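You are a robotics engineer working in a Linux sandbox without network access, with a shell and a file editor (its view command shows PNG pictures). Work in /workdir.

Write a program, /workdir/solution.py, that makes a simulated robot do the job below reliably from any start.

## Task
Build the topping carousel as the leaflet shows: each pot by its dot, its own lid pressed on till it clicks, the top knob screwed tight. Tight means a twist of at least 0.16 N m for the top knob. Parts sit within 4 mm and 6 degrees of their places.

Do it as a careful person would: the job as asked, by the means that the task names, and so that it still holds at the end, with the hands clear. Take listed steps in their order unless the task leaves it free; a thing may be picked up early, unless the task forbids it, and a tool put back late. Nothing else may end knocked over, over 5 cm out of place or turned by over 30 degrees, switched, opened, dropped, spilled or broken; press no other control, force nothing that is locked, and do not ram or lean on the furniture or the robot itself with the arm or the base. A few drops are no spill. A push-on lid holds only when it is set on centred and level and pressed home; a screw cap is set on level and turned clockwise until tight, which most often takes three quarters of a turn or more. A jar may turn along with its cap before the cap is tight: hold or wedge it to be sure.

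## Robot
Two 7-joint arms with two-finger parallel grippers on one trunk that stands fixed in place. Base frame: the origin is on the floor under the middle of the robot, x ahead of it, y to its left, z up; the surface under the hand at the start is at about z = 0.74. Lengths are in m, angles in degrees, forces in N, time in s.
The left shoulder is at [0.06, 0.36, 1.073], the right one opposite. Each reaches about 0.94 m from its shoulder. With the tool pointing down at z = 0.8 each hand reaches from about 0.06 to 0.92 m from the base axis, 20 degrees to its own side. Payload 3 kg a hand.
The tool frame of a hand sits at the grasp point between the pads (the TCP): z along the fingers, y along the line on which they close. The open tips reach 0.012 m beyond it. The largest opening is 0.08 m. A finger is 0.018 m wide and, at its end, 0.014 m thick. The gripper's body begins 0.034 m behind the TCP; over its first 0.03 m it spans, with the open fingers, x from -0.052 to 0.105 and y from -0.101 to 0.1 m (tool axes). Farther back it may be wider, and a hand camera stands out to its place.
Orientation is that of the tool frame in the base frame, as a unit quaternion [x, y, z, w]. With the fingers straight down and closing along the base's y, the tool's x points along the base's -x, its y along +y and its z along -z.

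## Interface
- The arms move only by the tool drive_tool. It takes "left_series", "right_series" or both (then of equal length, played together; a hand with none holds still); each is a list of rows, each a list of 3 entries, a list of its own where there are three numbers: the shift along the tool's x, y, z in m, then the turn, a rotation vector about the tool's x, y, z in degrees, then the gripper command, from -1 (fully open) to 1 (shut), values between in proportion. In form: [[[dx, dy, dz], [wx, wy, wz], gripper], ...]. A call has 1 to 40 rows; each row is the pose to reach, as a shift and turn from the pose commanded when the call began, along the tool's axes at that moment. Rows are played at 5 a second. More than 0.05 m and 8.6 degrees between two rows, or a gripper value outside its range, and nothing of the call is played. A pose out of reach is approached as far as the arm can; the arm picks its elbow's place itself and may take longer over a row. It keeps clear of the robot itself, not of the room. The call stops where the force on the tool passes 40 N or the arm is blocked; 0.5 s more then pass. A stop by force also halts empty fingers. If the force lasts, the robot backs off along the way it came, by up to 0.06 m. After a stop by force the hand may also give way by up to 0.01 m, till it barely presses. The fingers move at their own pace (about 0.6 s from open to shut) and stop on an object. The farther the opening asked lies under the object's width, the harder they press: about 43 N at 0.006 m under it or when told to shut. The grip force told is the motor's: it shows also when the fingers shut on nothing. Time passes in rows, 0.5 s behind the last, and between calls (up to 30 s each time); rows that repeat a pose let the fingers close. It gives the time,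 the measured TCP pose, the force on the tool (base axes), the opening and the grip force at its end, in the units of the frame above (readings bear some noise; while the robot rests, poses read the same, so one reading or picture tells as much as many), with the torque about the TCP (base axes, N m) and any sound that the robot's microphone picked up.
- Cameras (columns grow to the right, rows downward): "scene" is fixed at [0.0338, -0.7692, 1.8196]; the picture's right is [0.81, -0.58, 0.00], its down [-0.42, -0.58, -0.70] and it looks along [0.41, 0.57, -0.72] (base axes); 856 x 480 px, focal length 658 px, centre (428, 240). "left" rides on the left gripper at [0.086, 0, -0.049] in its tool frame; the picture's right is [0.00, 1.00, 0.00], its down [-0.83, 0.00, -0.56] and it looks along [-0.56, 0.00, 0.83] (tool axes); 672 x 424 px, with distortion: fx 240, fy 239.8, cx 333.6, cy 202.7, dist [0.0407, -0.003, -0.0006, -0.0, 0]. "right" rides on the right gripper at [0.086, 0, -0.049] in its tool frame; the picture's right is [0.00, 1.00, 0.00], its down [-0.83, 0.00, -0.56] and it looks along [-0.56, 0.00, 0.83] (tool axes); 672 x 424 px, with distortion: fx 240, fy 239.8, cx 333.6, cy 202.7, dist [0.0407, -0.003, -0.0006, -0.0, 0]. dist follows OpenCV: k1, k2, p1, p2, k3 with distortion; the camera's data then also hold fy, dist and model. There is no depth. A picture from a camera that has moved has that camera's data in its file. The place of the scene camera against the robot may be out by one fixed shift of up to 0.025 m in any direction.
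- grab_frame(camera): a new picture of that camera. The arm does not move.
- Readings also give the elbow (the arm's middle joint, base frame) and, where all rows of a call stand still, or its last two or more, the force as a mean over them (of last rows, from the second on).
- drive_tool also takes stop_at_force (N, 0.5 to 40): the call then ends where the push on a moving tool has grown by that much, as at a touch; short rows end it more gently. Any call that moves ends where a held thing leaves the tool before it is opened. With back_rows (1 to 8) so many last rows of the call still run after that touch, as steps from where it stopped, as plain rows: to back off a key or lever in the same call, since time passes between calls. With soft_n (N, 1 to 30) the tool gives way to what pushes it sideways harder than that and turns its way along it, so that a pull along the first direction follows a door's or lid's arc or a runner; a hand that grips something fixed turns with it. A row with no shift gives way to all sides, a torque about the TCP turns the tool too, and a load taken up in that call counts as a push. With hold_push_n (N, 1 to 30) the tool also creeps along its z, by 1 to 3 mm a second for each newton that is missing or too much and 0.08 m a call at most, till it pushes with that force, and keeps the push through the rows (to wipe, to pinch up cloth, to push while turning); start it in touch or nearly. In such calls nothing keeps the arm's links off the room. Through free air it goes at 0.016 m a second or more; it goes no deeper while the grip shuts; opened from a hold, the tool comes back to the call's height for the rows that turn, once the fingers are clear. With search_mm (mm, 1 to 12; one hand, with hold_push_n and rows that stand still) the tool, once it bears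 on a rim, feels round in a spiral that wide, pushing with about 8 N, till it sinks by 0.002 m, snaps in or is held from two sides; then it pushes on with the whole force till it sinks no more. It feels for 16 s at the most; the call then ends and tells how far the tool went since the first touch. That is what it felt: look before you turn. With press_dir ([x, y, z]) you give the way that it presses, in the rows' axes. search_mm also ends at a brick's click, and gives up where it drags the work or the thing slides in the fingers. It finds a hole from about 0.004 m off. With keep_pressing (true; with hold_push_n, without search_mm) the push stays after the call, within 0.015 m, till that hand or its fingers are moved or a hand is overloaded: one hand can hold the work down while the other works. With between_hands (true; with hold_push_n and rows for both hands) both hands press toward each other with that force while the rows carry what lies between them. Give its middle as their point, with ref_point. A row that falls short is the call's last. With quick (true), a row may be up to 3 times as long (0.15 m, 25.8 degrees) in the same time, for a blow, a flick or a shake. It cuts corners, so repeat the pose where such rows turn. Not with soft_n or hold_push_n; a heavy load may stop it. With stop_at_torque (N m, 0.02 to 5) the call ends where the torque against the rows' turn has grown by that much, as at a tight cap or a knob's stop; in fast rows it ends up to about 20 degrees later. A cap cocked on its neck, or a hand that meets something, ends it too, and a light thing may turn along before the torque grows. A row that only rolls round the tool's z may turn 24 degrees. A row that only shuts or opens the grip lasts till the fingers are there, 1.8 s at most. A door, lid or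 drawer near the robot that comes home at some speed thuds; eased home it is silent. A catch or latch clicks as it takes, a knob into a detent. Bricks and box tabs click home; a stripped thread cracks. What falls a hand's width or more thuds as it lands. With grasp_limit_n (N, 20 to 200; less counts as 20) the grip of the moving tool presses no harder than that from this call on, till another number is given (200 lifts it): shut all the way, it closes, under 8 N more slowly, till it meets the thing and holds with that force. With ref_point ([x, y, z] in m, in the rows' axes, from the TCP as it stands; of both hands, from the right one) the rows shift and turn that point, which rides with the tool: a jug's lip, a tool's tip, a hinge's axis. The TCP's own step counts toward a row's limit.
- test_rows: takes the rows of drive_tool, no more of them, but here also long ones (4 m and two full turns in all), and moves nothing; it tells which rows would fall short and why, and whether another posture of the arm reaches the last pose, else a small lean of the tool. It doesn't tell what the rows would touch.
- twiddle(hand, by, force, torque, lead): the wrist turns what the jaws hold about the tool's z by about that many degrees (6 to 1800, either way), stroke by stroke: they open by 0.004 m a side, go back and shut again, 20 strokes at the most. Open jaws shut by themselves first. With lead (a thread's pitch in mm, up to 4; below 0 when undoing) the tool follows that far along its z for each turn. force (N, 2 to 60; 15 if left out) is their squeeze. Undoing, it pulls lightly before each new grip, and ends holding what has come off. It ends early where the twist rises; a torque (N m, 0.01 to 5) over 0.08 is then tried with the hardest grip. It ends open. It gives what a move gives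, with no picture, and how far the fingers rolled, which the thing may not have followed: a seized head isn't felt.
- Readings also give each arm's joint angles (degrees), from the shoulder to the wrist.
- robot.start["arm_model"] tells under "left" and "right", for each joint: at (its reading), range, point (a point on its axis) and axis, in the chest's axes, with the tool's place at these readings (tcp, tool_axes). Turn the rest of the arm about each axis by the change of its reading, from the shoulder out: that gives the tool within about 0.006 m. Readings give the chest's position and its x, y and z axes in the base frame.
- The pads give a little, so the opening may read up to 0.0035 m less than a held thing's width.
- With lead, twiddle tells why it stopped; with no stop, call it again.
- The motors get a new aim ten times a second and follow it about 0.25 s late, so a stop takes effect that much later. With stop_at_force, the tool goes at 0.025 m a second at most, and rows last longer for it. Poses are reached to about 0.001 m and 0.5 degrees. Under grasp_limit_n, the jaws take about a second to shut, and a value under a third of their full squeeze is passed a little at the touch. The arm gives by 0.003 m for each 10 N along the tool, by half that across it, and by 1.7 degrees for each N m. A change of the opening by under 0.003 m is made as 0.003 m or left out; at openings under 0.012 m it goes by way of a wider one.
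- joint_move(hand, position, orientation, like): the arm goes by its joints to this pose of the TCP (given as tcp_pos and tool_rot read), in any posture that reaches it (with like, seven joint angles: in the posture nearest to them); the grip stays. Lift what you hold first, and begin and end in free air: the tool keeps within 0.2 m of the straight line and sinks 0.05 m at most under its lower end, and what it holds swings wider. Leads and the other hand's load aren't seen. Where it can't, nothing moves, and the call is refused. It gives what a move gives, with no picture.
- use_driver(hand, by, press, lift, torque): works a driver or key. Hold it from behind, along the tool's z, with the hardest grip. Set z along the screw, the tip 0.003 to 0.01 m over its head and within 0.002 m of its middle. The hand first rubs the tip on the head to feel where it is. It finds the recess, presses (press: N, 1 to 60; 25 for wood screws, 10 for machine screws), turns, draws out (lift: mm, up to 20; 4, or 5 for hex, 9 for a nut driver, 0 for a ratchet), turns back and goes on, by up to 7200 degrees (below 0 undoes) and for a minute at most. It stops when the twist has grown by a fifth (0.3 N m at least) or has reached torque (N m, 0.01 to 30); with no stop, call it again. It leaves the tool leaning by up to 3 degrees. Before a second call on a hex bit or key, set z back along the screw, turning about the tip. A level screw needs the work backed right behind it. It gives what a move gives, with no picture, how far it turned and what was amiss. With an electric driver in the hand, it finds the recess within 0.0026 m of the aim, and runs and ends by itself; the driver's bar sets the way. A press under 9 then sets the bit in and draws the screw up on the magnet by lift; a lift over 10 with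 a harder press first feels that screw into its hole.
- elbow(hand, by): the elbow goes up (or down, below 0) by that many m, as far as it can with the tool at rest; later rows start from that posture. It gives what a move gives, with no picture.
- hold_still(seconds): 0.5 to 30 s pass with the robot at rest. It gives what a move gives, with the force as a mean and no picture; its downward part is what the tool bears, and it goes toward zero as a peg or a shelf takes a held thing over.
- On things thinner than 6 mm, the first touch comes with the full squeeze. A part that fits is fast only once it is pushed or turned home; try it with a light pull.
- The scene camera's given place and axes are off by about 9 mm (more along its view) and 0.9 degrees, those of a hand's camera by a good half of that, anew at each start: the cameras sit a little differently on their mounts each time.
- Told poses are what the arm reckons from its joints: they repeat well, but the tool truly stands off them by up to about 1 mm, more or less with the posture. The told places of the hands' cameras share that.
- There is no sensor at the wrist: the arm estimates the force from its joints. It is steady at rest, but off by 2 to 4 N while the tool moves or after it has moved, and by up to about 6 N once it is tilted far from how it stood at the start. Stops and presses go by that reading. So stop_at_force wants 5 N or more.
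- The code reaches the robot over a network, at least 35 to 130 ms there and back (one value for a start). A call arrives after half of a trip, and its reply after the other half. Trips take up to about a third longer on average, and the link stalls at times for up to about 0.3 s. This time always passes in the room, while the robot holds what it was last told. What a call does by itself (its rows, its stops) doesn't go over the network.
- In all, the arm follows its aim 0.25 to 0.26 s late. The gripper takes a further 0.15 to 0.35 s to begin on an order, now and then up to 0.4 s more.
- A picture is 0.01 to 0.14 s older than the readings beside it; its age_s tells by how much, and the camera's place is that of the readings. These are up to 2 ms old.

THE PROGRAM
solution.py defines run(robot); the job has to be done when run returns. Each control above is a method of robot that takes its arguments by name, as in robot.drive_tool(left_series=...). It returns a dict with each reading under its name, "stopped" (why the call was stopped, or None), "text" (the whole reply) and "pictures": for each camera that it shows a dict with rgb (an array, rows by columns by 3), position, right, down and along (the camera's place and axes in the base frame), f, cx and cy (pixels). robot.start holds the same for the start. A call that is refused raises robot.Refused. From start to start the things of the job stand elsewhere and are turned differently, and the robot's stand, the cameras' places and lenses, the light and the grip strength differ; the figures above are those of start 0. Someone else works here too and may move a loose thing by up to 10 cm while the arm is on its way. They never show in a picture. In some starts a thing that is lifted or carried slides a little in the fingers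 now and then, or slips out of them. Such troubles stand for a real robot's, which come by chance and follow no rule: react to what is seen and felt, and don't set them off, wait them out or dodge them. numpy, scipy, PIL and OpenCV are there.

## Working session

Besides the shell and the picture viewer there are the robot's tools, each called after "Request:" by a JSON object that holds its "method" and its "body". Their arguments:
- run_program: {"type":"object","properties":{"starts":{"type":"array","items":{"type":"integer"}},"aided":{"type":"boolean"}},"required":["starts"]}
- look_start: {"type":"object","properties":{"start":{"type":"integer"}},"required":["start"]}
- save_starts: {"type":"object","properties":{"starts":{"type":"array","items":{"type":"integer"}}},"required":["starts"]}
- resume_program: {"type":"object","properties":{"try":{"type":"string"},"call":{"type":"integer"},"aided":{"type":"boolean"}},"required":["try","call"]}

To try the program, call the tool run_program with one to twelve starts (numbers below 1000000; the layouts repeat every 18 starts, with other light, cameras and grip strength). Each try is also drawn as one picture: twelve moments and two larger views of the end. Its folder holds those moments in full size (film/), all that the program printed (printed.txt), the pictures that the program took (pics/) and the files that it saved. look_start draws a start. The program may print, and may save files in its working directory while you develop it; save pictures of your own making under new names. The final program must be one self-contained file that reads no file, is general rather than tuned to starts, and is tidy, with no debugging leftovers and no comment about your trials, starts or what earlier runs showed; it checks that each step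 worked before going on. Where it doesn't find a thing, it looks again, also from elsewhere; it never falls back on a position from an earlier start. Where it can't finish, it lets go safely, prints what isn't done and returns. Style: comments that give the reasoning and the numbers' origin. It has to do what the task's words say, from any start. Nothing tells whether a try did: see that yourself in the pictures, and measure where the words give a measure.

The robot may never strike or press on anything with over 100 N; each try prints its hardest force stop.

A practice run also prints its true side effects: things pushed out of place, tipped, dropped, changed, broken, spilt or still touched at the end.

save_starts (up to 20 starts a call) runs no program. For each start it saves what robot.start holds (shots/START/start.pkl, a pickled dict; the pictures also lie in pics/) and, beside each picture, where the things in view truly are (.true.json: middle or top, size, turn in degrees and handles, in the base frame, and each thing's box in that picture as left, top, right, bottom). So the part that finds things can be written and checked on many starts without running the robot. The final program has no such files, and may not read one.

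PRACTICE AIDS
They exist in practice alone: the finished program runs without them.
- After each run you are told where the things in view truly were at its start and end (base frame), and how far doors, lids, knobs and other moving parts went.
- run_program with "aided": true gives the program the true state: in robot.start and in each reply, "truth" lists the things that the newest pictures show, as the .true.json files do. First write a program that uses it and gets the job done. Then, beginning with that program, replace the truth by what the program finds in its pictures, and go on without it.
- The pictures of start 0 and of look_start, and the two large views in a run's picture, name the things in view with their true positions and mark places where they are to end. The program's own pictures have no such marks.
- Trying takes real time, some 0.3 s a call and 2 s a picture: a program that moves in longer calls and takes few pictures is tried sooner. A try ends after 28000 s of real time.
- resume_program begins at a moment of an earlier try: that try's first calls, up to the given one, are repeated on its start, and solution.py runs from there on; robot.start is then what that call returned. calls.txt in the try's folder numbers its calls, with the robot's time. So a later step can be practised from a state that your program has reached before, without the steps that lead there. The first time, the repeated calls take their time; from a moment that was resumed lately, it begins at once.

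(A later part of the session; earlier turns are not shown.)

```bash
cd /workdir; cat dev/src/30_vision*
```

```text
# ---------------------------------------------------------------------------- the hand

OPEN = 0.08
CLEARANCE = 0.016        # how much wider than a part the fingers open to pass it


def finger_boxes(width):
    """Both fingers as boxes (x, y, z from; x, y, z to): pad, slanted middle and root."""
    one = np.array([(-0.0095, 0, -0.006, 0.0095, 0.0145, 0.012),
                    (-0.0105, 0, -0.014, 0.0105, 0.020, -0.006),
                    (-0.0105, 0.008, -0.034, 0.0105, 0.025, -0.014)])
    one[:, [1, 4]] += width / 2
    return np.vstack([one, one[:, [0, 4, 2, 3, 1, 5]] * [1, -1, 1, 1, -1, 1]])


# Palm, the block opposite the camera, the camera on its stick, and the wrist.
BODY_BOXES = np.array([(-0.032, -0.102, -0.1, 0.032, 0.102, -0.034),
                       (-0.054, -0.045, -0.13, 0.0, 0.045, -0.044),
                       (0.072, -0.026, -0.09, 0.112, 0.026, -0.034),
                       (0.0, -0.02, -0.115, 0.1, 0.02, -0.08),
                       (-0.05, -0.05, -0.27, 0.05, 0.05, -0.1)])


def corners(box):
    return np.array(list(itertools.product(*box.reshape(2, 3).T)))


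def surface(boxes, spacing):
    """Points all over the faces of some boxes."""
    points = []
    for box in boxes:
        lines = [np.linspace(a, b, int((b - a) / spacing) + 2) for a, b in box.reshape(2, 3).T]
        grid = np.stack(np.meshgrid(*lines), -1).reshape(-1, 3)
        points.append(grid[((grid == box[:3]) | (grid == box[3:])).any(1)])
    return np.vstack(points)


BODY = surface(BODY_BOXES, 0.012)              # close enough for the spindle not to slip between
HALF_BALL = np.array([np.cos(drop) * heading(azimuth) - np.sin(drop) * UP
                      for drop in np.radians([0, 30, 60, 85]) for azimuth in range(0, 360, 30)])


# ---------------------------------------------------------------------------- seeing

# Hue (degrees), least saturation and least brightness of each colour after white balance.
# The ranges take in both a pot and its filling.
HUES = {"red": (-12, 11, 0.55, 0.2), "orange": (17, 35, 0.66, 0.5),
        "yellow": (41, 58, 0.55, 0.5), "green": (66, 150, 0.35, 0.12),
        "purple": (-105, -24, 0.27, 0.2), "brass": (30, 52, 0.55, 0.25),
        "wood": (27, 42, 0.42, 0.35)}
TABLE_TINT = np.array([1.12, 1.0, 0.82])       # the table's colour when marble shows neutral


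class Camera:
    """What is learnt about a hand camera: its true seat on the mount and its tint."""

    def __init__(self, picture, tcp, tool):
        eye, axes = self.told(picture)
        self.eye_in_tool, self.axes_in_tool = (eye - tcp) @ tool, tool.T @ axes
        self.forget()

    def forget(self):
        self.shift, self.turn, self.gain = np.zeros(3), np.eye(3), np.ones(3)
        self.doubt = 0.01                      # how far the seat may still be off

    def balance(self, views):
        """Set the white balance from the strip of table in front of the trays."""
        floor = Floor(views)
        strip = (floor.x > 0.3) & (floor.x < 0.48) & (abs(floor.y - 0.15) < 0.45)
        laid = [floor.seen(view, view.image, TABLE_Z) for view in views]
        colour = np.median(np.vstack([image[strip & (weight > 0.5)] for image, weight in laid]), 0)
        self.gain = TABLE_TINT / (colour / colour[1])
        for view in views:
            view.refresh()

    @staticmethod
    def told(picture):
        axes = np.column_stack([picture["right"], picture["down"], picture["along"]])
        return np.array(picture["position"], float), Rotation.from_matrix(axes).as_matrix()


class View:
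    """A picture with the camera's place and the pose of the hand that took it."""

    def __init__(self, picture, camera, width):
        self.camera, self.width = camera, width
        self.told_eye, self.told_axes = camera.told(picture)
        self.tool = self.told_axes @ camera.axes_in_tool.T
        self.tcp = self.told_eye - self.tool @ camera.eye_in_tool
        self.focal = np.array([picture["f"], picture.get("fy", picture["f"])])
        self.centre = np.array([picture["cx"], picture["cy"]])
        self.lens = np.array(picture.get("dist", np.zeros(5)), float)
        self.image = cv2.GaussianBlur(picture["rgb"].astype(np.float32), (0, 0), 0.7)
        self.tensor = None
        self.refresh()

    def refresh(self):
        """Take over the camera's latest calibration."""
        self.eye = self.told_eye + self.told_axes @ self.camera.shift
        self.axes = self.told_axes @ self.camera.turn
        self.paints = {}
        # The fingers, and the palm's rounded edge as it shows at the picture's border.
        self.hand = (np.vstack([finger_boxes(self.width), (-0.03, -0.1, -0.04, 0.012, 0.1, -0.034)])
                     + self.camera.doubt * np.array([-1, -1, -1, 1, 1, 1]))
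        self.free = np.ones(self.image.shape[:2], np.uint8)
        for box in self.hand:
            outline = self.project(self.tcp + corners(box) @ self.tool.T)
            cv2.fillConvexPoly(self.free, cv2.convexHull(outline.round().astype(np.int32)), 0)

    def project(self, points):
        local = (points - self.eye) @ self.axes
        depth = np.maximum(local[..., 2], 1e-3)
        x, y = np.clip(local[..., 0] / depth, -3, 3), np.clip(local[..., 1] / depth, -3, 3)
        k1, k2, p1, p2, k3 = self.lens
        r2 = x * x + y * y
        bounded = np.minimum(r2, 4)            # the lens formula folds back far outside the frame
        scale = 1 + bounded * (k1 + bounded * (k2 + bounded * k3))
        return np.stack([x * scale + 2 * p1 * x * y + p2 * (r2 + 2 * x * x),
                         y * scale + 2 * p2 * x * y + p1 * (r2 + 2 * y * y)],
                        -1) * self.focal + self.centre

    @staticmethod
    def sample(image, pixels, mode=cv2.INTER_LINEAR):
        grid = pixels.reshape(pixels.shape[0], -1, 2).astype(np.float32)
        values = cv2.remap(image, grid, None, mode)
        return values.reshape(pixels.shape[:-1] + image.shape[2:])

    def sees(self, points):
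        """Which points lie in the frame and not behind the hand."""
        pixels = self.project(points)
        framed = ((pixels > 4) & (pixels < np.array(self.free.shape[::-1]) - 5)).all(1)
        eye, ray = (self.eye - self.tcp) @ self.tool, (points - self.eye) @ self.tool
        walls = (self.hand.reshape(-1, 2, 3) - eye) / (ray[:, None, None] + 1e-12)
        enters, leaves = walls.min(2).max(2), walls.max(2).min(2)
        return framed & ~((enters < np.minimum(leaves, 1)) & (leaves > 0)).any(1)

    def paint(self, colour):
        """How well each pixel matches a named colour, from 0 to 1."""
        if not self.paints:
            balanced = self.image * self.camera.gain.astype(np.float32)
            hue, saturation, value = cv2.split(cv2.cvtColor(balanced, cv2.COLOR_RGB2HSV))
            # The cameras set their exposure themselves: brightness counts against the picture's.
            self.paints["hsv"] = wrap(hue), saturation, value / np.median(value[::4, ::4])
        if colour not in self.paints:
            hue, saturation, value = self.paints["hsv"]
            if colour == "black":
                match = ramp(value, 0.5, 0.33) * ramp(saturation, 0.6, 0.4)
            elif colour == "white":
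                match = ramp(saturation, 0.22, 0.13) * ramp(value, 0.6, 0.9)
            else:
                low, high, strong, bright = HUES[colour]
                match = (ramp(hue, low - 6, low) * ramp(hue, high + 6, high)
                         * ramp(saturation, strong - 0.12, strong) * ramp(value, bright / 2, bright))
            self.paints[colour] = match.astype(np.float32)
        return self.paints[colour]

    def normals(self, points, tangents):
        pixels = self.project(points)
        along = self.project(points + 1e-4 * tangents) - pixels
        along /= np.linalg.norm(along, axis=1)[:, None] + 1e-12
        return pixels, along, along[:, ::-1] * [1, -1]

    def find_edges(self, points, tangents, reach):
        """For each model point, how many pixels away the nearest clear edge runs."""
        pixels, along, normal = self.normals(points, tangents)
        steps = np.arange(-reach - 1, reach + 1.01, 0.5)
        probes = (pixels[:, None, None] + normal[:, None, None] * steps[:, None, None]
                  + along[:, None, None] * np.array([[-1.2], [0], [1.2]]))
        colours = self.sample(self.image, probes, cv2.INTER_CUBIC).mean(2)
        slope = np.linalg.norm(colours[:, 2:] - colours[:, :-2], axis=2)
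        before, here, after, steps = slope[:, :-2], slope[:, 1:-1], slope[:, 2:], steps[2:-2]
        merit = np.where((here >= before) & (here >= after), here, 0) * np.exp(-(steps / reach) ** 2)
        best = np.arange(len(points)), merit.argmax(1)
        bend = np.minimum(before[best] - 2 * here[best] + after[best], -1e-6)
        offset = steps[best[1]] + np.clip(0.25 * (before[best] - after[best]) / bend, -0.5, 0.5)
        # The grain of these cameras makes slopes of about 2 grey levels a pixel.
        return offset, normal, ramp(here[best], 2, 7) * (merit[best] > 0)

    def edge_match(self, points, tangents, shifts):
        """How well the picture's edges run along the model's, summed, at each shift."""
        if self.tensor is None:
            soft = cv2.GaussianBlur(self.image, (0, 0), 0.7)
            gx, gy = (cv2.Sobel(soft, cv2.CV_32F, *order, scale=0.125) for order in ((1, 0), (0, 1)))
            tensor = np.stack([(gx * gx - gy * gy).sum(2), 2 * (gx * gy).sum(2)], -1)
            self.tensor = tensor / ((gx * gx + gy * gy).sum(2) + 5 ** 2)[..., None]
        normal = self.normals(points, tangents)[2]
        doubled = np.c_[normal[:, 0] ** 2 - normal[:, 1] ** 2, 2 * normal.prod(1)]
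        return (self.sample(self.tensor, self.project(points + shifts[:, None])) * doubled).sum((1, 2))


def adjust(views, things, slack, others=(), reaches=(4, 2.5, 1.5, 1.5), camera=None, yaw=0):
    """Move things until their outlines lie on the edges of the pictures.

    slack says how far they are expected to be off: along and about x, y and z, with these
    axes turned by yaw. If a camera is named, its seat on the mount is fitted as well.
    """
    spread = np.r_[slack[:3], np.radians(slack[3:])] + 1e-7
    frame = np.kron(np.eye(2), about_z(yaw))
    seat = np.diag([0.008 ** -2] * 3 + [np.radians(1) ** -2] * 3)   # as the description gives it
    stiffness = block_diag(*[frame @ np.diag(spread ** -2) @ frame.T] * len(things),
                           *[seat] * bool(camera))
    moved = np.zeros(len(stiffness))
    for reach in reaches:
        blocks = []
        for view, (index, thing) in itertools.product(views, enumerate(things)):
            points, tangents = thing.outline(view, others)
            if len(points) < 8:
                continue
            offset, normal, weight = view.find_edges(points, tangents, reach)
            probes = view.project(points[:, None] + 1e-5 * np.vstack([np.zeros(3), np.eye(3)]))
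            pull = np.einsum("nij,nj->ni", probes[:, 1:] - probes[:, :1], normal) / 1e-5
            slopes, columns = np.c_[pull, np.cross(points - thing.pos, pull)], 6 * index + np.arange(6)
            if camera:
                slopes = np.c_[slopes, -pull @ view.told_axes,
                               -np.cross(points - view.eye, pull) @ view.axes]
                columns = np.r_[columns, len(moved) - 6 + np.arange(6)]
            blocks.append((columns, slopes, offset, weight))
        step = np.zeros(len(moved))
        for _ in range(6):                     # reweighting lets stray edges drop out
            system, load = stiffness.copy(), -stiffness @ moved
            for columns, slopes, offset, weight in blocks:
                miss = (offset - slopes @ step[columns]) / (0.4 * reach)
                weighted = slopes.T * weight / (1 + miss ** 2) ** 2
                system[np.ix_(columns, columns)] += weighted @ slopes
                load[columns] += weighted @ offset
            step = np.linalg.solve(system, load)
        moved += step
        for thing, change in zip(things, step.reshape(-1, 6)):
            thing.pos = thing.pos + change[:3]
            thing.rot = Rotation.from_rotvec(change[3:]).as_matrix() @ thing.rot
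        if camera:
            camera.shift = camera.shift + step[-6:-3]
            camera.turn = camera.turn @ Rotation.from_rotvec(step[-3:]).as_matrix()
            for view in views:
                view.refresh()


def align(views, thing, span, others=(), turns=(0,), lifts=(0,), step=0.002):
    """Put a thing where, within span, its outline best meets edges, and tell how well it does."""
    line = np.arange(-span, span + 1e-6, step)
    shifts = np.array(list(itertools.product(line, line, lifts)))
    start, best = thing.rot, (-np.inf, np.zeros(3), thing.rot)
    for turn in turns:
        thing.rot = about_z(turn) @ start
        total, count = np.zeros(len(shifts)), 0
        for view in views:
            points, tangents = thing.outline(view, others)
            if len(points) >= 8:
                every = 1 + len(points) // 160
                total += view.edge_match(points[::every], tangents[::every], shifts)
                count += len(points[::every])
        # Where the pictures can't decide, the present estimate wins.
        score = (total / (count + 10) - 0.03 * np.linalg.norm(shifts, axis=1) / span
                 - 0.001 * abs(turn))
        if score.max() > best[0]:
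            best = score.max(), shifts[score.argmax()], thing.rot
    thing.pos, thing.rot = thing.pos + best[1], best[2]
    return best[0]


def evidence(views, thing, others=(), ballast=15):
    """How well a thing's edges and its colour show where it is thought to be (each 0 to 1).

    A few points alone prove nothing, so some more, the ballast, count as missed.
    """
    edges, colours = [0.0, ballast], [0.0, 3.0]
    discs = np.vstack([circle(radius * part, z)[::2, :3] for radius, z in thing.shape.core
                       for part in (0.55, 0.9)])
    for view in views:
        points, tangents = thing.outline(view, others)
        if len(points) >= 8:
            match = view.edge_match(points, tangents, np.zeros((1, 3)))
            edges = np.add(edges, [match[0], len(points)])
        points = thing.to_base(discs)
        points = points[view.sees(points) & thing.in_the_open(points, view, others)]
        if len(points):
            match = view.sample(view.paint(thing.colour), view.project(points))
            colours = np.add(colours, [match.sum(), len(match)])
    return edges[0] / edges[1], colours[0] / colours[1]


class Floor:
    """Pictures laid onto a grid over the part of the table that the arms can reach."""

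    STEP = 0.004

    def __init__(self, views):
        self.views, self.pixels = views, {}
        self.x, self.y = np.meshgrid(np.arange(0.2, 1.06, self.STEP),
                                     np.arange(-0.75, 1.1, self.STEP), indexing="ij")
        self.points = np.stack([self.x, self.y], -1)

    def seen(self, view, image, z):
        """A picture laid onto the level z, and where it has anything to tell."""
        if (view, z) not in self.pixels:
            pixels = view.project(np.stack([self.x, self.y, z + 0 * self.x], -1))
            # Flatter than some 35 degrees, things hide one another too much.
            steep = ramp(np.hypot(self.x - view.eye[0], self.y - view.eye[1]) / (view.eye[2] - z), 1.5, 0.8)
            weight = view.sample(view.free, pixels) * steep
            self.pixels[view, z] = pixels.astype(np.float32), weight.astype(np.float32)
        pixels, weight = self.pixels[view, z]
        return view.sample(image, pixels), weight

    def mean(self, images, z):
        maps = [self.seen(view, image, z) for view, image in zip(self.views, images)]
        return sum(m * weight for m, weight in maps) / (sum(weight for _, weight in maps) + 0.1)

    def smooth(self, values, radius, half_length=0.0, yaw=0.0):
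        """The mean over a disc, or over a bar with round ends."""
        line = np.arange(-int((radius + half_length) / self.STEP), 1) * self.STEP
        x, y = np.meshgrid(*[np.r_[line, -line[-2::-1]]] * 2, indexing="ij")
        along, across = np.tensordot(about_z(-yaw)[:2, :2], [x, y], 1)
        kernel = np.hypot(np.maximum(abs(along) - half_length, 0), across) <= radius
        return cv2.filter2D(values, -1, (kernel / kernel.sum()).astype(np.float32))

    def near(self, place, radius):
        return np.hypot(self.x - place[0], self.y - place[1]) < radius

    def peaks(self, scores, count):
        """The best places, 0.03 m apart, in a stack of score maps, each with its map's number."""
        score, found = np.max(scores, 0), []
        while len(found) < count and score.max() > 0.05:
            best = np.unravel_index(score.argmax(), score.shape)
            found.append((self.points[best], np.argmax([layer[best] for layer in scores])))
            score[self.near(self.points[best], 0.03)] = 0
        return found

    def standing(self, thing, allowed):
        """Places and yaws where the views show the thing's colour through its whole
        height, and not all round it."""
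        paints = [view.paint(thing.colour) for view in self.views]
        cuts = [(radius, self.mean(paints, TABLE_Z + TRAY_FLOOR / 2 + z)) for radius, z in thing.shape.core]
        half_length, yaws = (TIER_WELL, range(0, 180, 15)) if thing.kind == "tier" else (0, [0])
        scores = []
        for yaw in yaws:
            inside = [self.smooth(cut, radius, half_length, yaw) for radius, cut in cuts]
            round_about = self.smooth(cuts[-1][1], cuts[-1][0] + 0.025, half_length, yaw)
            scores.append(allowed * ((np.mean(inside, 0) + np.min(inside, 0)) / 2 - 0.7 * round_about))
        return [(place, yaws[layer]) for place, layer in self.peaks(scores, 8)]

    def blobs(self, thing, others, heights):
        """Places, not far above the given heights, where the views agree on a patch of the
        thing's colour that no other thing accounts for."""
        paints = [view.paint(thing.colour).copy() for view in self.views]
        for (view, paint), other in itertools.product(zip(self.views, paints), others):
            for piece in other.shape.pieces * (other.colour == thing.colour):
                outline = view.project(other.to_base(piece)).round().astype(np.int32)
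                cv2.fillConvexPoly(paint, cv2.convexHull(outline), 0)
        radius, support = 0.8 * thing.shape.core[0][0], cv2.dilate(heights, np.ones((13, 13)))
        levels, scores = np.arange(TABLE_Z + 0.012, SPINDLE_TIP + 0.02, 0.01), []
        for z in levels:
            cut = self.mean(paints, z)
            scores.append((self.smooth(cut, radius) - 0.7 * self.smooth(cut, radius + 0.03))
                          * (z > heights) * (z < support + 0.04))
        return [at_height(place, levels[layer]) for place, layer in self.peaks(scores, 3)]


class Relief:
    """A map of heights in cells of 2 mm, to keep the hands clear of things."""

    STEP, CORNER, SIZE = 0.002, np.array([0.1, -0.9]), (560, 1100)

    def __init__(self, heights):
        self.heights = np.full(self.SIZE, heights, np.float32)

    @classmethod
    def cells(cls, points):
        return np.clip(((points[..., :2] - cls.CORNER) / cls.STEP).round().astype(np.int32),
                       0, np.subtract(cls.SIZE, 1))

    def at(self, points):
        return self.heights[tuple(np.moveaxis(self.cells(points), -1, 0))]

    def draw(self, points, z):
        """Set the height under a convex body."""
        cv2.fillConvexPoly(self.heights, cv2.convexHull(np.int32(self.cells(points)[:, ::-1])), float(z))

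    def widened(self, margin):
        size = 2 * round(margin / self.STEP) + 1
        return Relief(cv2.dilate(self.heights, cv2.getStructuringElement(cv2.MORPH_ELLIPSE, (size, size))))
```

```bash
cd /workdir; cat dev/src/40_arm*
```

```text
# ---------------------------------------------------------------------------- moving

class Chain:
    """An arm's joints, to judge poses before the arm is sent there."""

    def __init__(self, model, chest):
        self.at, self.range = np.radians(model["at"]), np.array(model["range"], float)
        self.points = np.array(model["point"]) + chest
        self.axes = np.array(model["axis"]) / np.linalg.norm(model["axis"], axis=1)[:, None]
        self.cross = np.cross(np.eye(3), self.axes[:, None])
        self.tcp = np.array(model["tcp"]) + chest
        self.tool = Rotation.from_matrix(np.transpose(model["tool_axes"])).as_matrix()
        self.shoulder, self.sense = self.points[0], -np.sign(self.axes[0, 2])

    def forward(self, angles):
        turn, shift = np.tile(np.eye(3), (len(angles), 1, 1)), np.zeros((len(angles), 3))
        points, axes = [], []
        for point, axis, cross, angle in zip(self.points, self.axes, self.cross, (angles - self.at).T):
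            points.append(turn @ point + shift)
            axes.append(turn @ axis)
            angle = angle[:, None, None]
            turn = turn @ (np.eye(3) + np.sin(angle) * cross + (1 - np.cos(angle)) * (cross @ cross))
            shift = points[-1] - turn @ point
        return turn @ self.tcp + shift, turn @ self.tool, np.stack(points, 1), np.stack(axes, 1)

    def solve(self, tcps, yaws, tools):
        """How strained the arm is at each pose (infinite if out of reach), where its joints
        lie, and their angles, with the elbow straight up."""
        azimuth = np.arctan2(*(tcps - self.shoulder).T[1::-1])
        angles = np.tile(np.radians([0, 30, 0, 110, 0, 50, 0]), (len(tcps), 1))
        angles[:, 0], angles[:, 6] = -self.sense * azimuth, self.sense * (np.radians(yaws) - azimuth)
        for damping in [1e-3] * 7 + [3e-5] * 7:
            tcp, tool, points, axes = self.forward(angles)
            # A radian counts as 0.2 m, the length of hand and wrist.
            twist = Rotation.from_matrix(tools @ tool.transpose(0, 2, 1)).as_rotvec()
            error = np.c_[tcps - tcp, 0.2 * twist]
            slopes = np.concatenate([np.cross(axes, tcp[:, None] - points), 0.2 * axes], 2)
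            slopes[:, 2] = 0
            normal = slopes.transpose(0, 2, 1) @ slopes + damping * np.eye(6)
            change = (slopes @ np.linalg.solve(normal, error[..., None]))[..., 0]
            angles += change / np.maximum(1, abs(change).max(1) / 0.4)[:, None]
            angles[:, 3] = np.maximum(angles[:, 3], np.radians(28))
        angles = np.degrees(angles)
        # The controller stops stretching at an elbow of 33 degrees; the other margins allow
        # for its picking a slightly different posture.
        limits = self.range + [(20, -20), (10, -10), (0, 0), (31, -10), (20, -20), (15, -15), (22, -22)]
        spare = np.minimum(angles - limits[:, 0], limits[:, 1] - angles)
        strain = (ramp(spare, 25, 0) ** 2).sum(1)
        feasible = (np.linalg.norm(error, axis=1) < 0.002) & (spare > 0).all(1)
        return np.where(feasible, strain, np.inf), points, angles


class Arm:
    """One arm. Rows count from the pose last commanded, which no reply tells, so it is
    tracked here as the aim."""

    def __init__(self, robot, side):
        self.robot, self.side = robot, side
        self.chain = Chain(robot.start["arm_model"][side], np.array(robot.start["chest position"]))
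        self.heard, self.parked = "", False
        # The thing in the fingers: its place and axes in the tool frame, and the opening on it.
        self.held = self.hold = self.span = None
        self.read(robot.start)
        self.aim, self.aim_tool, self.opening = self.tcp, self.tool, OPEN
        picture = robot.start["pictures"].get(side) or self.picture()
        self.camera = Camera(picture, self.tcp, self.tool)

    def read(self, reply):
        self.tcp = np.array(reply[f"{self.side}_tcp_pos"])
        self.tool = Rotation.from_quat(reply[f"{self.side}_tool_rot"]).as_matrix()
        self.width = reply[f"{self.side}_width"]
        self.force = np.array(reply[f"{self.side}_contact_force"])
        self.joints = reply[f"{self.side}_joint angles"]
        self.heard += str(reply.get("heard") or "")
        if self.held:
            self.held.pos = self.tcp + self.tool @ self.hold[0]
            self.held.rot = self.tool @ self.hold[1]

    def take(self, thing):
        """From now on the thing rides with the tool, as it lies now."""
        self.held, self.span = thing, self.width
        self.hold = (thing.pos - self.tcp) @ self.tool, self.tool.T @ thing.rot

    def load(self):
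        """Points on the held thing, in the tool frame."""
        return self.hold[0] + self.held.shape.skin @ self.hold[1].T if self.held else np.zeros((0, 3))

    def tcp_for(self, place, tool=None):
        """Where the TCP has to be to put the held thing's underside at this place."""
        return place - (self.aim_tool if tool is None else tool) @ self.hold[0]

    def picture(self):
        return self.robot.grab_frame(camera=self.side)["pictures"][self.side]

    def look(self):
        return View(self.picture(), self.camera, self.width)

    def angles(self):
        """Yaw and pitch of the aim. The yaw counts on past 180 as the last joint does."""
        rough = bearing(self.aim - self.chain.shoulder) + self.chain.sense * self.joints[6]
        yaw = rough + wrap(bearing(self.aim_tool[:, 1]) - 90 - rough)
        return yaw, np.degrees(np.arcsin(self.aim_tool[:, 2] @ heading(yaw)))

    def order(self, control, **arguments):
        try:
            reply = getattr(self.robot, control)(**arguments)
        except self.robot.Refused as refusal:
            raise Trouble(f"the robot refused: {refusal}") from refusal
        self.read(reply)
        return reply

    def move(self, place=None, yaw=None, pitch=None, opening=None, step=0.045, rest=0, via=(), **options):
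        """Go in straight lines, then stay for some rows. True if a touch ended the move."""
        start = np.array([*self.aim, *self.angles()])
        goal = start.copy()
        for part, value in ((slice(3), place), (3, yaw), (4, pitch)):
            goal[part] = start[part] if value is None else value
        self.opening = self.opening if opening is None else opening
        self.parked = False
        poses = []
        for a, b in itertools.pairwise([start, *via, goal]):
            # A row may turn 8.6 degrees; 7 leaves room to take out a small sideways lean.
            count = int(max(np.linalg.norm((b - a)[:3]) / step, np.linalg.norm((b - a)[3:]) / 7)) + 1
            poses.extend(np.linspace(a, b, count + 1)[1:])
        poses = np.array(poses + [goal] * rest)
        while len(poses):
            # A call takes 40 rows, and its turns have to stay under half a turn.
            count = (np.linalg.norm(poses[:40, 3:] - poses[0, 3:], axis=1) < 150).sum()
            if self.play(poses[:count], options):
                return True
            poses = poses[count:]
        return False

    def play(self, poses, options):
        origin, tools = self.aim, tool_rotation(poses[:, 3], poses[:, 4])
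        turns = Rotation.from_matrix(self.aim_tool.T @ tools).as_rotvec(degrees=True)
        grip = float(np.clip(1 - 2 * self.opening / OPEN, -1, 1))
        rows = [[shift.tolist(), turn.tolist(), grip]
                for shift, turn in zip((poses[:, :3] - origin) @ self.aim_tool, turns)]
        reply = self.order("drive_tool", **{f"{self.side}_series": rows}, **options)
        note(self, reply, poses[-1], options)  # DBG
        stopped, short = reply["stopped"], "out of reach" in reply["text"]
        self.aim, self.aim_tool = poses[-1, :3], tools[-1]
        if stopped and "row's line" in stopped:
            along = (self.aim - origin) / (np.linalg.norm(self.aim - origin) + 1e-9)
            self.aim = origin + along * (along @ (self.tcp - origin))
        elif stopped or short or "search_mm" in options:
            self.aim, self.aim_tool = self.tcp, self.tool
        else:
            self.follow_reading()
        if self.held and self.width < self.span - 0.006:
            self.held.doubted, self.held = True, None
            raise Trouble("it slipped out of the fingers")
        if short:
            raise Trouble("a pose was out of reach")
        if stopped and not options:
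            raise Trouble(stopped)
        return bool(stopped)

    def straighten(self, place, yaw):
        """Go there by the joints and end with the elbow up. Under rows it wanders round, and
        near the shoulder it can flip over, until a joint is at its end."""
        tool = tool_rotation([yaw], [0])
        angles = self.chain.solve(np.array([place]), [yaw], tool)[2][0]
        self.order("joint_move", hand=self.side, position=list(place), like=angles.tolist(),
                   orientation=Rotation.from_matrix(tool[0]).as_quat().tolist())
        self.aim, self.aim_tool = np.array(place), tool[0]
        self.follow_reading()
        note("straighten", self.side, self.joints)  # DBG

    def follow_reading(self):
        """The tool scatters by 0.5 mm about the commanded pose, so a reading corrects the aim
        only in part, unless they differ by much more, as they do after a push."""
        gap = self.tcp - self.aim
        turn = Rotation.from_matrix(self.tool @ self.aim_tool.T).as_rotvec()
        self.aim = self.aim + gap * (1 if np.linalg.norm(gap) > 0.003 else 0.15)
        turn *= 1 if np.linalg.norm(turn) > np.radians(2) else 0.15
        self.aim_tool = Rotation.from_rotvec(turn).as_matrix() @ self.aim_tool

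    def lower(self, z, step=0.0015, force=6):
        """Lower the held thing's underside to z, or till it touches. Contacts are stiff
        (3.3 N a mm) and a stop comes 0.3 s late, hence the short steps."""
        return self.move(self.tcp_for(at_height(self.aim + self.aim_tool @ self.hold[0], z)),
                         step=step, stop_at_force=force)

    def rise(self, by):
        self.move(self.aim + by * UP, step=0.025, rest=1)

    def let_go(self):
        """Open no wider than it takes: the neighbours are close."""
        self.held = None
        self.move(opening=self.span + CLEARANCE, rest=2)

    def body(self, poses, width):
        """For poses (x, y, z, yaw, pitch): the strain, and points all over hand, load and forearm."""
        tools = tool_rotation(poses[:, 3], poses[:, 4])
        strain, joints, _ = self.chain.solve(poses[:, :3], poses[:, 3], tools)
        own = np.vstack([surface(finger_boxes(width), 0.006), BODY, self.load()])
        # Balls of 0.06 m round the last joint and of 0.08 m from the wrist to the elbow.
        balls = [joints[:, 6:] + 0.06 * HALF_BALL]
        balls += [middle + 0.08 * HALF_BALL for middle in np.linspace(joints[:, 4:5], joints[:, 3:4], 6)]
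        return strain, np.hstack([poses[:, None, :3] + own @ tools.transpose(0, 2, 1), *balls])
```

```bash
cd /workdir; cat dev/src/50_table*
```

```text
# ---------------------------------------------------------------------------- the table

LEAFLET_HEIGHT, LEAFLET_LEAN = 0.27, 0.52      # it goes back 0.52 m for each m up
YAW_STEP = 10                                  # grips are chosen among yaws this far apart
BERTH = 0.014                                  # a gap this wide counts as wholly safe


class Table:
    """The parts, and the room that there is between them."""

    def __init__(self):
        kinds = [("foot", "white"), ("ring", "black"), ("turntable", "wood"), ("spacer", "black"),
                 ("tier", "wood"), ("knob", "brass"), ("bottle", "green"), ("bottle", "red"),
                 *itertools.product(("pot", "lid"), DOTS)]
        self.things = [Thing(kind, colour) for kind, colour in kinds]
        self["foot"].done = True               # it stays where it stands
        self.ground = Relief(TABLE_Z)          # the table and the trays' floors
        self.fixed = Relief(0)                 # the trays' rims and the leaflet
        self.right_end, self.left_end, self.far_end = -2.0, 2.0, 2.0
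        self.first_yaw = None

    def __getitem__(self, name):
        return next(thing for thing in self.things if thing.name == name)

    def known(self):
        return [thing for thing in self.things if thing.pos is not None]

    def level(self, place):
        return float(self.ground.at(place))

    def base(self):
        """The part of the carousel that shows best where it stands and how it is turned."""
        return self["turntable" if self["turntable"].done else "foot"]

    def is_due(self, thing):
        return all(self[name].done for name in ORDER[:ORDER.index(thing.name)])

    def seat(self, thing):
        """The part that a thing goes onto, the thing's place there, and the height of the
        rim or tip that it has to get past."""
        if thing.kind == "pot":
            guide = self["turntable"]
            well = WELL_CIRCLE * heading(60 * DOTS.index(thing.colour))
            return guide, guide.to_base(well + 0.0045 * UP), guide.pos[2] + 0.014
        if thing.kind == "lid":
            guide = self[f"{thing.colour} pot"]
            return guide, guide.pos + 0.0323 * UP, guide.top
        if thing.kind == "bottle":
            # The leaflet has the red bottle over the orange pot, the green one over the red pot.
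            guide = self["tier"]
            side = np.sign(guide.rot[:, 0] @ self["turntable"].rot[:, 0])
            side *= 1 if thing.colour == "red" else -1
            return guide, guide.to_base([side * TIER_WELL, 0, 0.003]), guide.pos[2] + 0.014
        guide = self["tier"] if thing.kind == "knob" else self.base()
        return guide, at_height(guide.pos, TABLE_Z + STACK[thing.kind]), SPINDLE_TIP

    def turn_due(self, thing):
        """By how much a thing has to be turned on its way, and after what angle that repeats."""
        if thing.kind == "tier":               # it lies along the line from orange to red
            return self["turntable"].yaw - thing.yaw, 180
        if thing.kind == "turntable":          # it lay as the leaflet draws it
            return self.first_yaw - thing.yaw, 360
        return 0, YAW_STEP

    def seated(self, thing):
        """Whether a thing is home. Its seat holds it to 1 mm; one that has missed it stands
        0.01 m higher, or leans."""
        off = thing.pos - self.seat(thing)[1]
        turn = wrap(*self.turn_due(thing)) if thing.kind == "tier" else 0
        note("SEATED", thing.name, (off * 1000).round(1), "tilt %.1f turn %.1f" % (thing.tilt, turn))  # DBG
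        return abs(off).max() < 0.005 and thing.tilt < 6 and abs(turn) < 4

    def settle(self, thing):
        thing.pos, thing.rot = at_height(thing.pos, self.seat(thing)[1][2]), about_z(thing.yaw)
        thing.done = True

    # ------------------------------------------------------------------------ room to move

    def read_room(self, views):
        """Find the table's ends, the trays and the leaflet."""
        floor = Floor(views)
        laid = [floor.seen(view, np.log(view.image * view.camera.gain + 1), TABLE_Z) for view in views]

        # The table's grain runs along y and stripes it every 0.02 m; walls and floor have none.
        grain = np.zeros(floor.x.shape, np.float32)
        for shade, weight in laid:
            fine, coarse = (cv2.GaussianBlur(np.float32(shade.mean(2)), (0, 0), sigmaX=2, sigmaY=blur)
                            for blur in (0.6, 2.0))
            whole = cv2.erode(np.float32(weight > 0.5), np.ones((9, 9)))
            grain = np.maximum(grain, cv2.medianBlur(abs(fine - coarse), 5) * whole)
        grained = floor.smooth(np.float32(grain > 0.007), 0.012) > 0.5
        across = grained[(floor.x[:, 0] > 0.3) & (floor.x[:, 0] < 0.65)].mean(0) > 0.6
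        self.right_end, self.left_end = np.percentile(floor.y[0, across], [0, 100])
        top = self.inland(floor.points) > 0

        # The logarithm of blue over red is about -0.3 to -0.7 on the table, above 0 on a tray.
        cool = (sum((shade[..., 2] - shade[..., 0]) * weight for shade, weight in laid)
                - 0.1) / (sum(weight for _, weight in laid) + 0.1)
        back = self["turntable"].pos[0] + 0.215            # the turntable lies on a tray
        slate = (cool > -0.12) & top & (floor.x < back) & ~floor.near(self["foot"].pos, 0.11)
        trays = [cv2.minAreaRect(patch) for patch in self.patches(floor, slate, 0.012)]
        trays = [tray for tray in trays if min(tray[1]) > 0.25]    # both are about 0.32 m square
        for middle, size, angle in trays:
            outer, inner = (cv2.boxPoints((middle, np.subtract(size, less), angle)) for less in (0, 0.012))
            self.ground.draw(outer, TABLE_Z + TRAY_FLOOR)
            self.fixed.draw(outer, TABLE_Z + TRAY_RIM)
            self.fixed.draw(inner, 0)

        # The leaflet stands behind the trays, 0.2 to 0.4 cooler than the table beside it.
        back = max((cv2.boxPoints(tray)[:, 0].max() for tray in trays), default=back)
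        paper = (cool > np.median(cool[:, across], 1)[:, None] + 0.16) & (floor.x > back) & top
        self.far_end = floor.x.max()
        for patch in self.patches(floor, paper, 0.02):
            front = np.percentile(patch[:, 0], 1)
            sides = np.percentile(patch[patch[:, 0] < front + 0.03, 1], [0, 100]) + [-0.01, 0.01]
            self.far_end = front + LEAFLET_LEAN * LEAFLET_HEIGHT + 0.02
            for rise in np.arange(0, LEAFLET_HEIGHT, 0.01):
                strip = itertools.product((front + LEAFLET_LEAN * rise, self.far_end), sides)
                self.fixed.draw(np.array(list(strip)), TABLE_Z + rise + 0.01)
            note("leaflet", front, sides)  # DBG
        note("room", self.right_end, self.left_end, self.far_end, [np.round(tray[0] + tray[1], 3) for tray in trays])  # DBG

    @staticmethod
    def patches(floor, mask, least_area):
        joined = cv2.morphologyEx(np.uint8(mask), cv2.MORPH_CLOSE, np.ones((5, 5)))
        count, labels = cv2.connectedComponents(joined)
        patches = [np.float32(floor.points[labels == i]) for i in range(1, count)]
        return [patch for patch in patches if len(patch) * floor.STEP ** 2 > least_area]

    def inland(self, points):
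        """How far places lie from the table's nearest end; its front is at x = 0.25 or nearer."""
        x, y = points[..., 0], points[..., 1]
        return np.min([x - 0.25, self.far_end - x, y - self.right_end, self.left_end - y], 0)

    def off_walls(self, points):
        """The least gap of each set of points to the walls beyond the left and the far end."""
        return np.minimum(self.left_end + 0.015 - points[..., 1], self.far_end - points[..., 0]).min(-1)

    def relief(self, skip=()):
        """The heights of all that stands on the ground."""
        relief = Relief(self.fixed.heights)
        pieces = [thing.to_base(piece) for thing in self.known() if thing not in skip
                  for piece in thing.shape.pieces]
        for piece in sorted(pieces, key=lambda piece: piece[:, 2].max()):
            relief.draw(piece, piece[:, 2].max())
        return relief

    def judge(self, arm, poses, width, skip=()):
        """For poses (x, y, z, yaw, pitch): the arm's strain, and the least gap to anything on
        the way down to them."""
        strain, points = arm.body(poses, width)
        z, relief, gaps = points[..., 2], self.relief(skip), np.zeros(len(poses))
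        clear = np.isfinite(strain) & (z > self.ground.at(points) + 0.002).all(1)
        for margin in (0.002, 0.004, 0.006, 0.01, BERTH):
            clear[clear] = (z[clear] > relief.widened(margin).at(points[clear]) + margin).all(1)
            gaps[clear] = margin
        return strain, np.minimum(gaps, self.off_walls(points))

    def free_spots(self, thing, wish):
        """Flat places with room for the thing and the fingers, those near the wish first."""
        bare = np.uint8(self.relief([thing]).heights == 0)
        room = Relief(Relief.STEP * cv2.distanceTransform(bare, cv2.DIST_L2, 5))
        spots = np.array(list(itertools.product(np.arange(0.3, 1, 0.02), np.arange(-0.7, 1, 0.02))))
        room = np.minimum(room.at(spots), self.inland(spots) - 0.02) - thing.shape.radius
        cost = np.where(room > 0.01, np.linalg.norm(spots - wish, axis=1) - 3 * np.minimum(room, 0.08), np.inf)
        found = []
        while len(found) < 10 and np.isfinite(cost).any():
            spot = spots[cost.argmin()]
            found.append(at_height(spot, self.level(spot)))
            cost[np.linalg.norm(spots - spot, axis=1) < 0.07] = np.inf
        return found

    # ------------------------------------------------------------------------ following things

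    def slack(self, thing):
        """How far a thing may be off, along and about x, y and z."""
        spin = 5 if thing.kind in ("tier", "turntable") else 0
        if thing.done or thing.tilt < 0.01 and abs(thing.pos[2] - self.level(thing.pos)) < 0.005:
            return 0.004, 0.004, 0.0015, 0, 0, spin
        return 0.004, 0.004, 0.003, 4, 4, 4

    def confirm(self, views, thing, span, slack=None, turns=(0,), lifts=(0,)):
        """Fit a thing that should be about where it was last known. False if it is not there."""
        before = thing.pos, thing.rot
        align(views, thing, span, self.known(), turns, lifts, step=max(0.0015, span / 25))
        adjust(views, [thing], slack or self.slack(thing), self.known())
        edges, colour = evidence(views, thing, self.known())
        note("confirm", thing.name, thing.pos, ((thing.pos - before[0]) * 1000).round(1), "yaw %.1f tilt %.1f e %.2f c %.2f" % (thing.yaw, thing.tilt, edges, colour))  # DBG
        if edges > (0.22 if colour > 0.3 else 0.4):     # colours fade in the hand's shadow
            thing.doubted = False
            return True
        thing.pos, thing.rot = before
        return False

    def confirm_base(self, views):
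        """Follow the carousel: its turntable spins at a touch, and the whole may be moved."""
        base = self.base()
        pos, rot = base.pos, base.rot
        spins = base.kind == "turntable"
        slack = (0.004, 0.004, 0, 0, 0, 5 * spins)
        for span, turns in ((0.005, range(-6, 7, 2)), (0.11, range(-30, 30, 4))):
            if self.confirm(views, base, span, slack, turns if spins else (0,)):
                break
        else:
            return False
        if spins:
            self.read_dots(views)
        self["foot"].doubted = False
        turn = base.rot @ rot.T
        for thing in self.known():
            if thing.done and thing is not base:
                thing.pos, thing.rot = base.pos + turn @ (thing.pos - pos), turn @ thing.rot
        return True

    def watch(self, view, skip=()):
        """Mark loose things that lie in plain view and yet show neither edges nor colour there."""
        for thing in self.known():
            loose = not thing.done or thing.kind in ("pot", "bottle")
            steep = apart(view.eye, thing.pos) < 1.5 * (view.eye[2] - thing.top)
            if loose and steep and thing not in skip and thing.in_plain_view(view, self.known()):
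                if max(evidence([view], thing, self.known())) < 0.22:
                    note("doubt", thing.name, evidence([view], thing, self.known()))  # DBG
                    thing.doubted = True

    def search(self, views, things):
        """Find things that stand upright on the ground, anywhere that the views show."""
        floor, trials = Floor(views), []
        for thing in things:
            thing.pos = None
        allowed = (self.inland(floor.points) > 0) & (self.relief().at(floor.points) < TABLE_Z + 0.01)
        for thing in things:
            for place, yaw in floor.standing(thing, allowed):
                trial = thing.put(at_height(place, self.level(place)), about_z(yaw))
                near = [view for view in views if apart(view.eye, place) < 1.2 * (view.eye[2] - TABLE_Z)]
                turns = {"tier": range(-9, 10, 3), "turntable": range(0, 60, 4)}.get(thing.kind, [0])
                align(near, trial, 0.012, self.known(), turns, step=0.003)
                align(near, trial, 0.002, self.known(), step=0.001)
                edges, colour = evidence(near, trial, self.known())
                note("  trial", thing.name, trial.pos, "e %.2f c %.2f" % (edges, colour))  # DBG
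                if edges > 0.22 and colour > 0.3:
                    trials.append((edges * np.sqrt(colour), thing, trial, near))
        for _, thing, trial, near in sorted(trials, key=lambda entry: -entry[0]):
            clash = any(apart(other.pos, trial.pos) < 0.8 * (other.shape.profile[0, 0] + trial.shape.profile[0, 0])
                        for other in self.known())
            if thing.pos is None and not clash:
                thing.pos, thing.rot, thing.doubted = trial.pos, trial.rot, False
                adjust(near, [thing], self.slack(thing), self.known(), reaches=(2.5, 1.5))
                if thing.kind == "turntable":
                    self.read_dots(near)
                note("found", thing.name, thing.pos, thing.yaw, _)  # DBG

    def search_fallen(self, views, thing):
        """Find a thing that may stand, lie or lean on anything, or have dropped into its seat."""
        self.search(views, [thing])
        upright = thing.put(thing.pos, thing.rot)
        trials = [upright] if thing.pos is not None else []
        thing.pos, others = None, [other for other in self.known() if other is not thing]
        floor, flat = Floor(views), thing.kind in ("tier", "turntable")
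        spins = {"tier": range(0, 180, 15), "turntable": range(0, 60, 15)}.get(thing.kind, [0])
        # Ring and spacer are alike at both ends; the two wide parts don't turn over.
        tilts = range(0, 46 if flat else 91 if thing.kind in ("ring", "spacer") else 181, 15)
        turns = [Rotation.from_rotvec(tilt * heading(azimuth), degrees=True).as_matrix() @ about_z(spin)
                 for tilt in tilts for spin in spins for azimuth
                 in np.linspace(0, 360, max(1, round(24 * np.sin(np.radians(tilt)))), endpoint=False)]
        heights = np.maximum(self.relief().at(floor.points), self.ground.at(floor.points))
        heights[self.inland(floor.points) < 0] = np.inf
        middle = 0.007 if flat else thing.shape.height / 2
        starts = [[thing.put(place - middle * turn[:, 2], turn) for turn in turns]
                  for place in floor.blobs(thing, others, heights)]
        if self.is_due(thing):
            starts.append([thing.put(self.seat(thing)[1], about_z(spin)) for spin in spins])
        for poses in starts:
            near = sorted(views, key=lambda view: np.linalg.norm(view.eye - poses[0].pos))[:4]
            scores = [align(near, pose, 0.012, others, lifts=np.arange(-0.012, 0.013, 0.004), step=0.003)
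                      for pose in poses]
            for index in np.argsort(scores)[-8:]:
                adjust(near, [poses[index]], (0.01, 0.01, 0.01, 15, 15, 15), others, (5, 4, 3, 2, 1.5, 1.5))
                trials.append(poses[index])

        # Heavy ballast favours the pose that explains the most edges, such as those inside a lid.
        # A free fit always does a little better than one held upright, which gets a head start.
        best = 0.0
        for trial in trials:
            near = sorted(views, key=lambda view: np.linalg.norm(view.eye - trial.pos))[:4]
            edges, colour = evidence(near, trial, others)
            merit = evidence(near, trial, others, ballast=40 * len(near))[0] * np.sqrt(colour)
            merit *= 1.1 if trial is upright else 1
            note("  trial", thing.name, trial.pos, "tilt %.0f e %.2f c %.2f m %.3f" % (trial.tilt, edges, colour, merit))  # DBG
            if edges > 0.22 and colour > 0.25 and trial.bottom > TABLE_Z - 0.004 and merit > best:
                thing.pos, thing.rot, best = trial.pos, trial.rot, merit
        if thing.pos is None:
            return
        if thing.tilt > 90 and thing.kind in ("ring", "spacer"):
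            thing.pos, thing.rot = thing.to_base(thing.shape.height * UP), thing.rot * [1, -1, -1]
        if thing.tilt < 4 and abs(thing.pos[2] - self.level(thing.pos)) < 0.004:
            thing.rot = about_z(thing.yaw)
        if thing.kind == "turntable":
            self.read_dots(views)
        note("fallen", thing.name, thing.pos, thing.rot[:, 2], "tilt %.0f m %.3f" % (thing.tilt, best))  # DBG

    def read_dots(self, views):
        """The turntable's outline repeats every 60 degrees; the dots' colours tell its yaw."""
        turntable = self["turntable"]
        dots = turntable.to_base([DOT_CIRCLE * heading(60 * i) + 0.014 * UP for i in range(6)])
        votes = np.zeros((6, 6))
        for view in views:
            shown = view.sees(dots) & turntable.in_the_open(dots, view, self.known())
            votes += [view.sample(view.paint(colour), view.project(dots)) * shown for colour in DOTS]
        scores = [np.trace(np.roll(votes, -steps, 1)) for steps in range(6)]
        note("dots", np.round(scores, 1))  # DBG
        if max(scores) > scores[0] + 1:
            turntable.rot = turntable.rot @ about_z(60 * np.argmax(scores))
```

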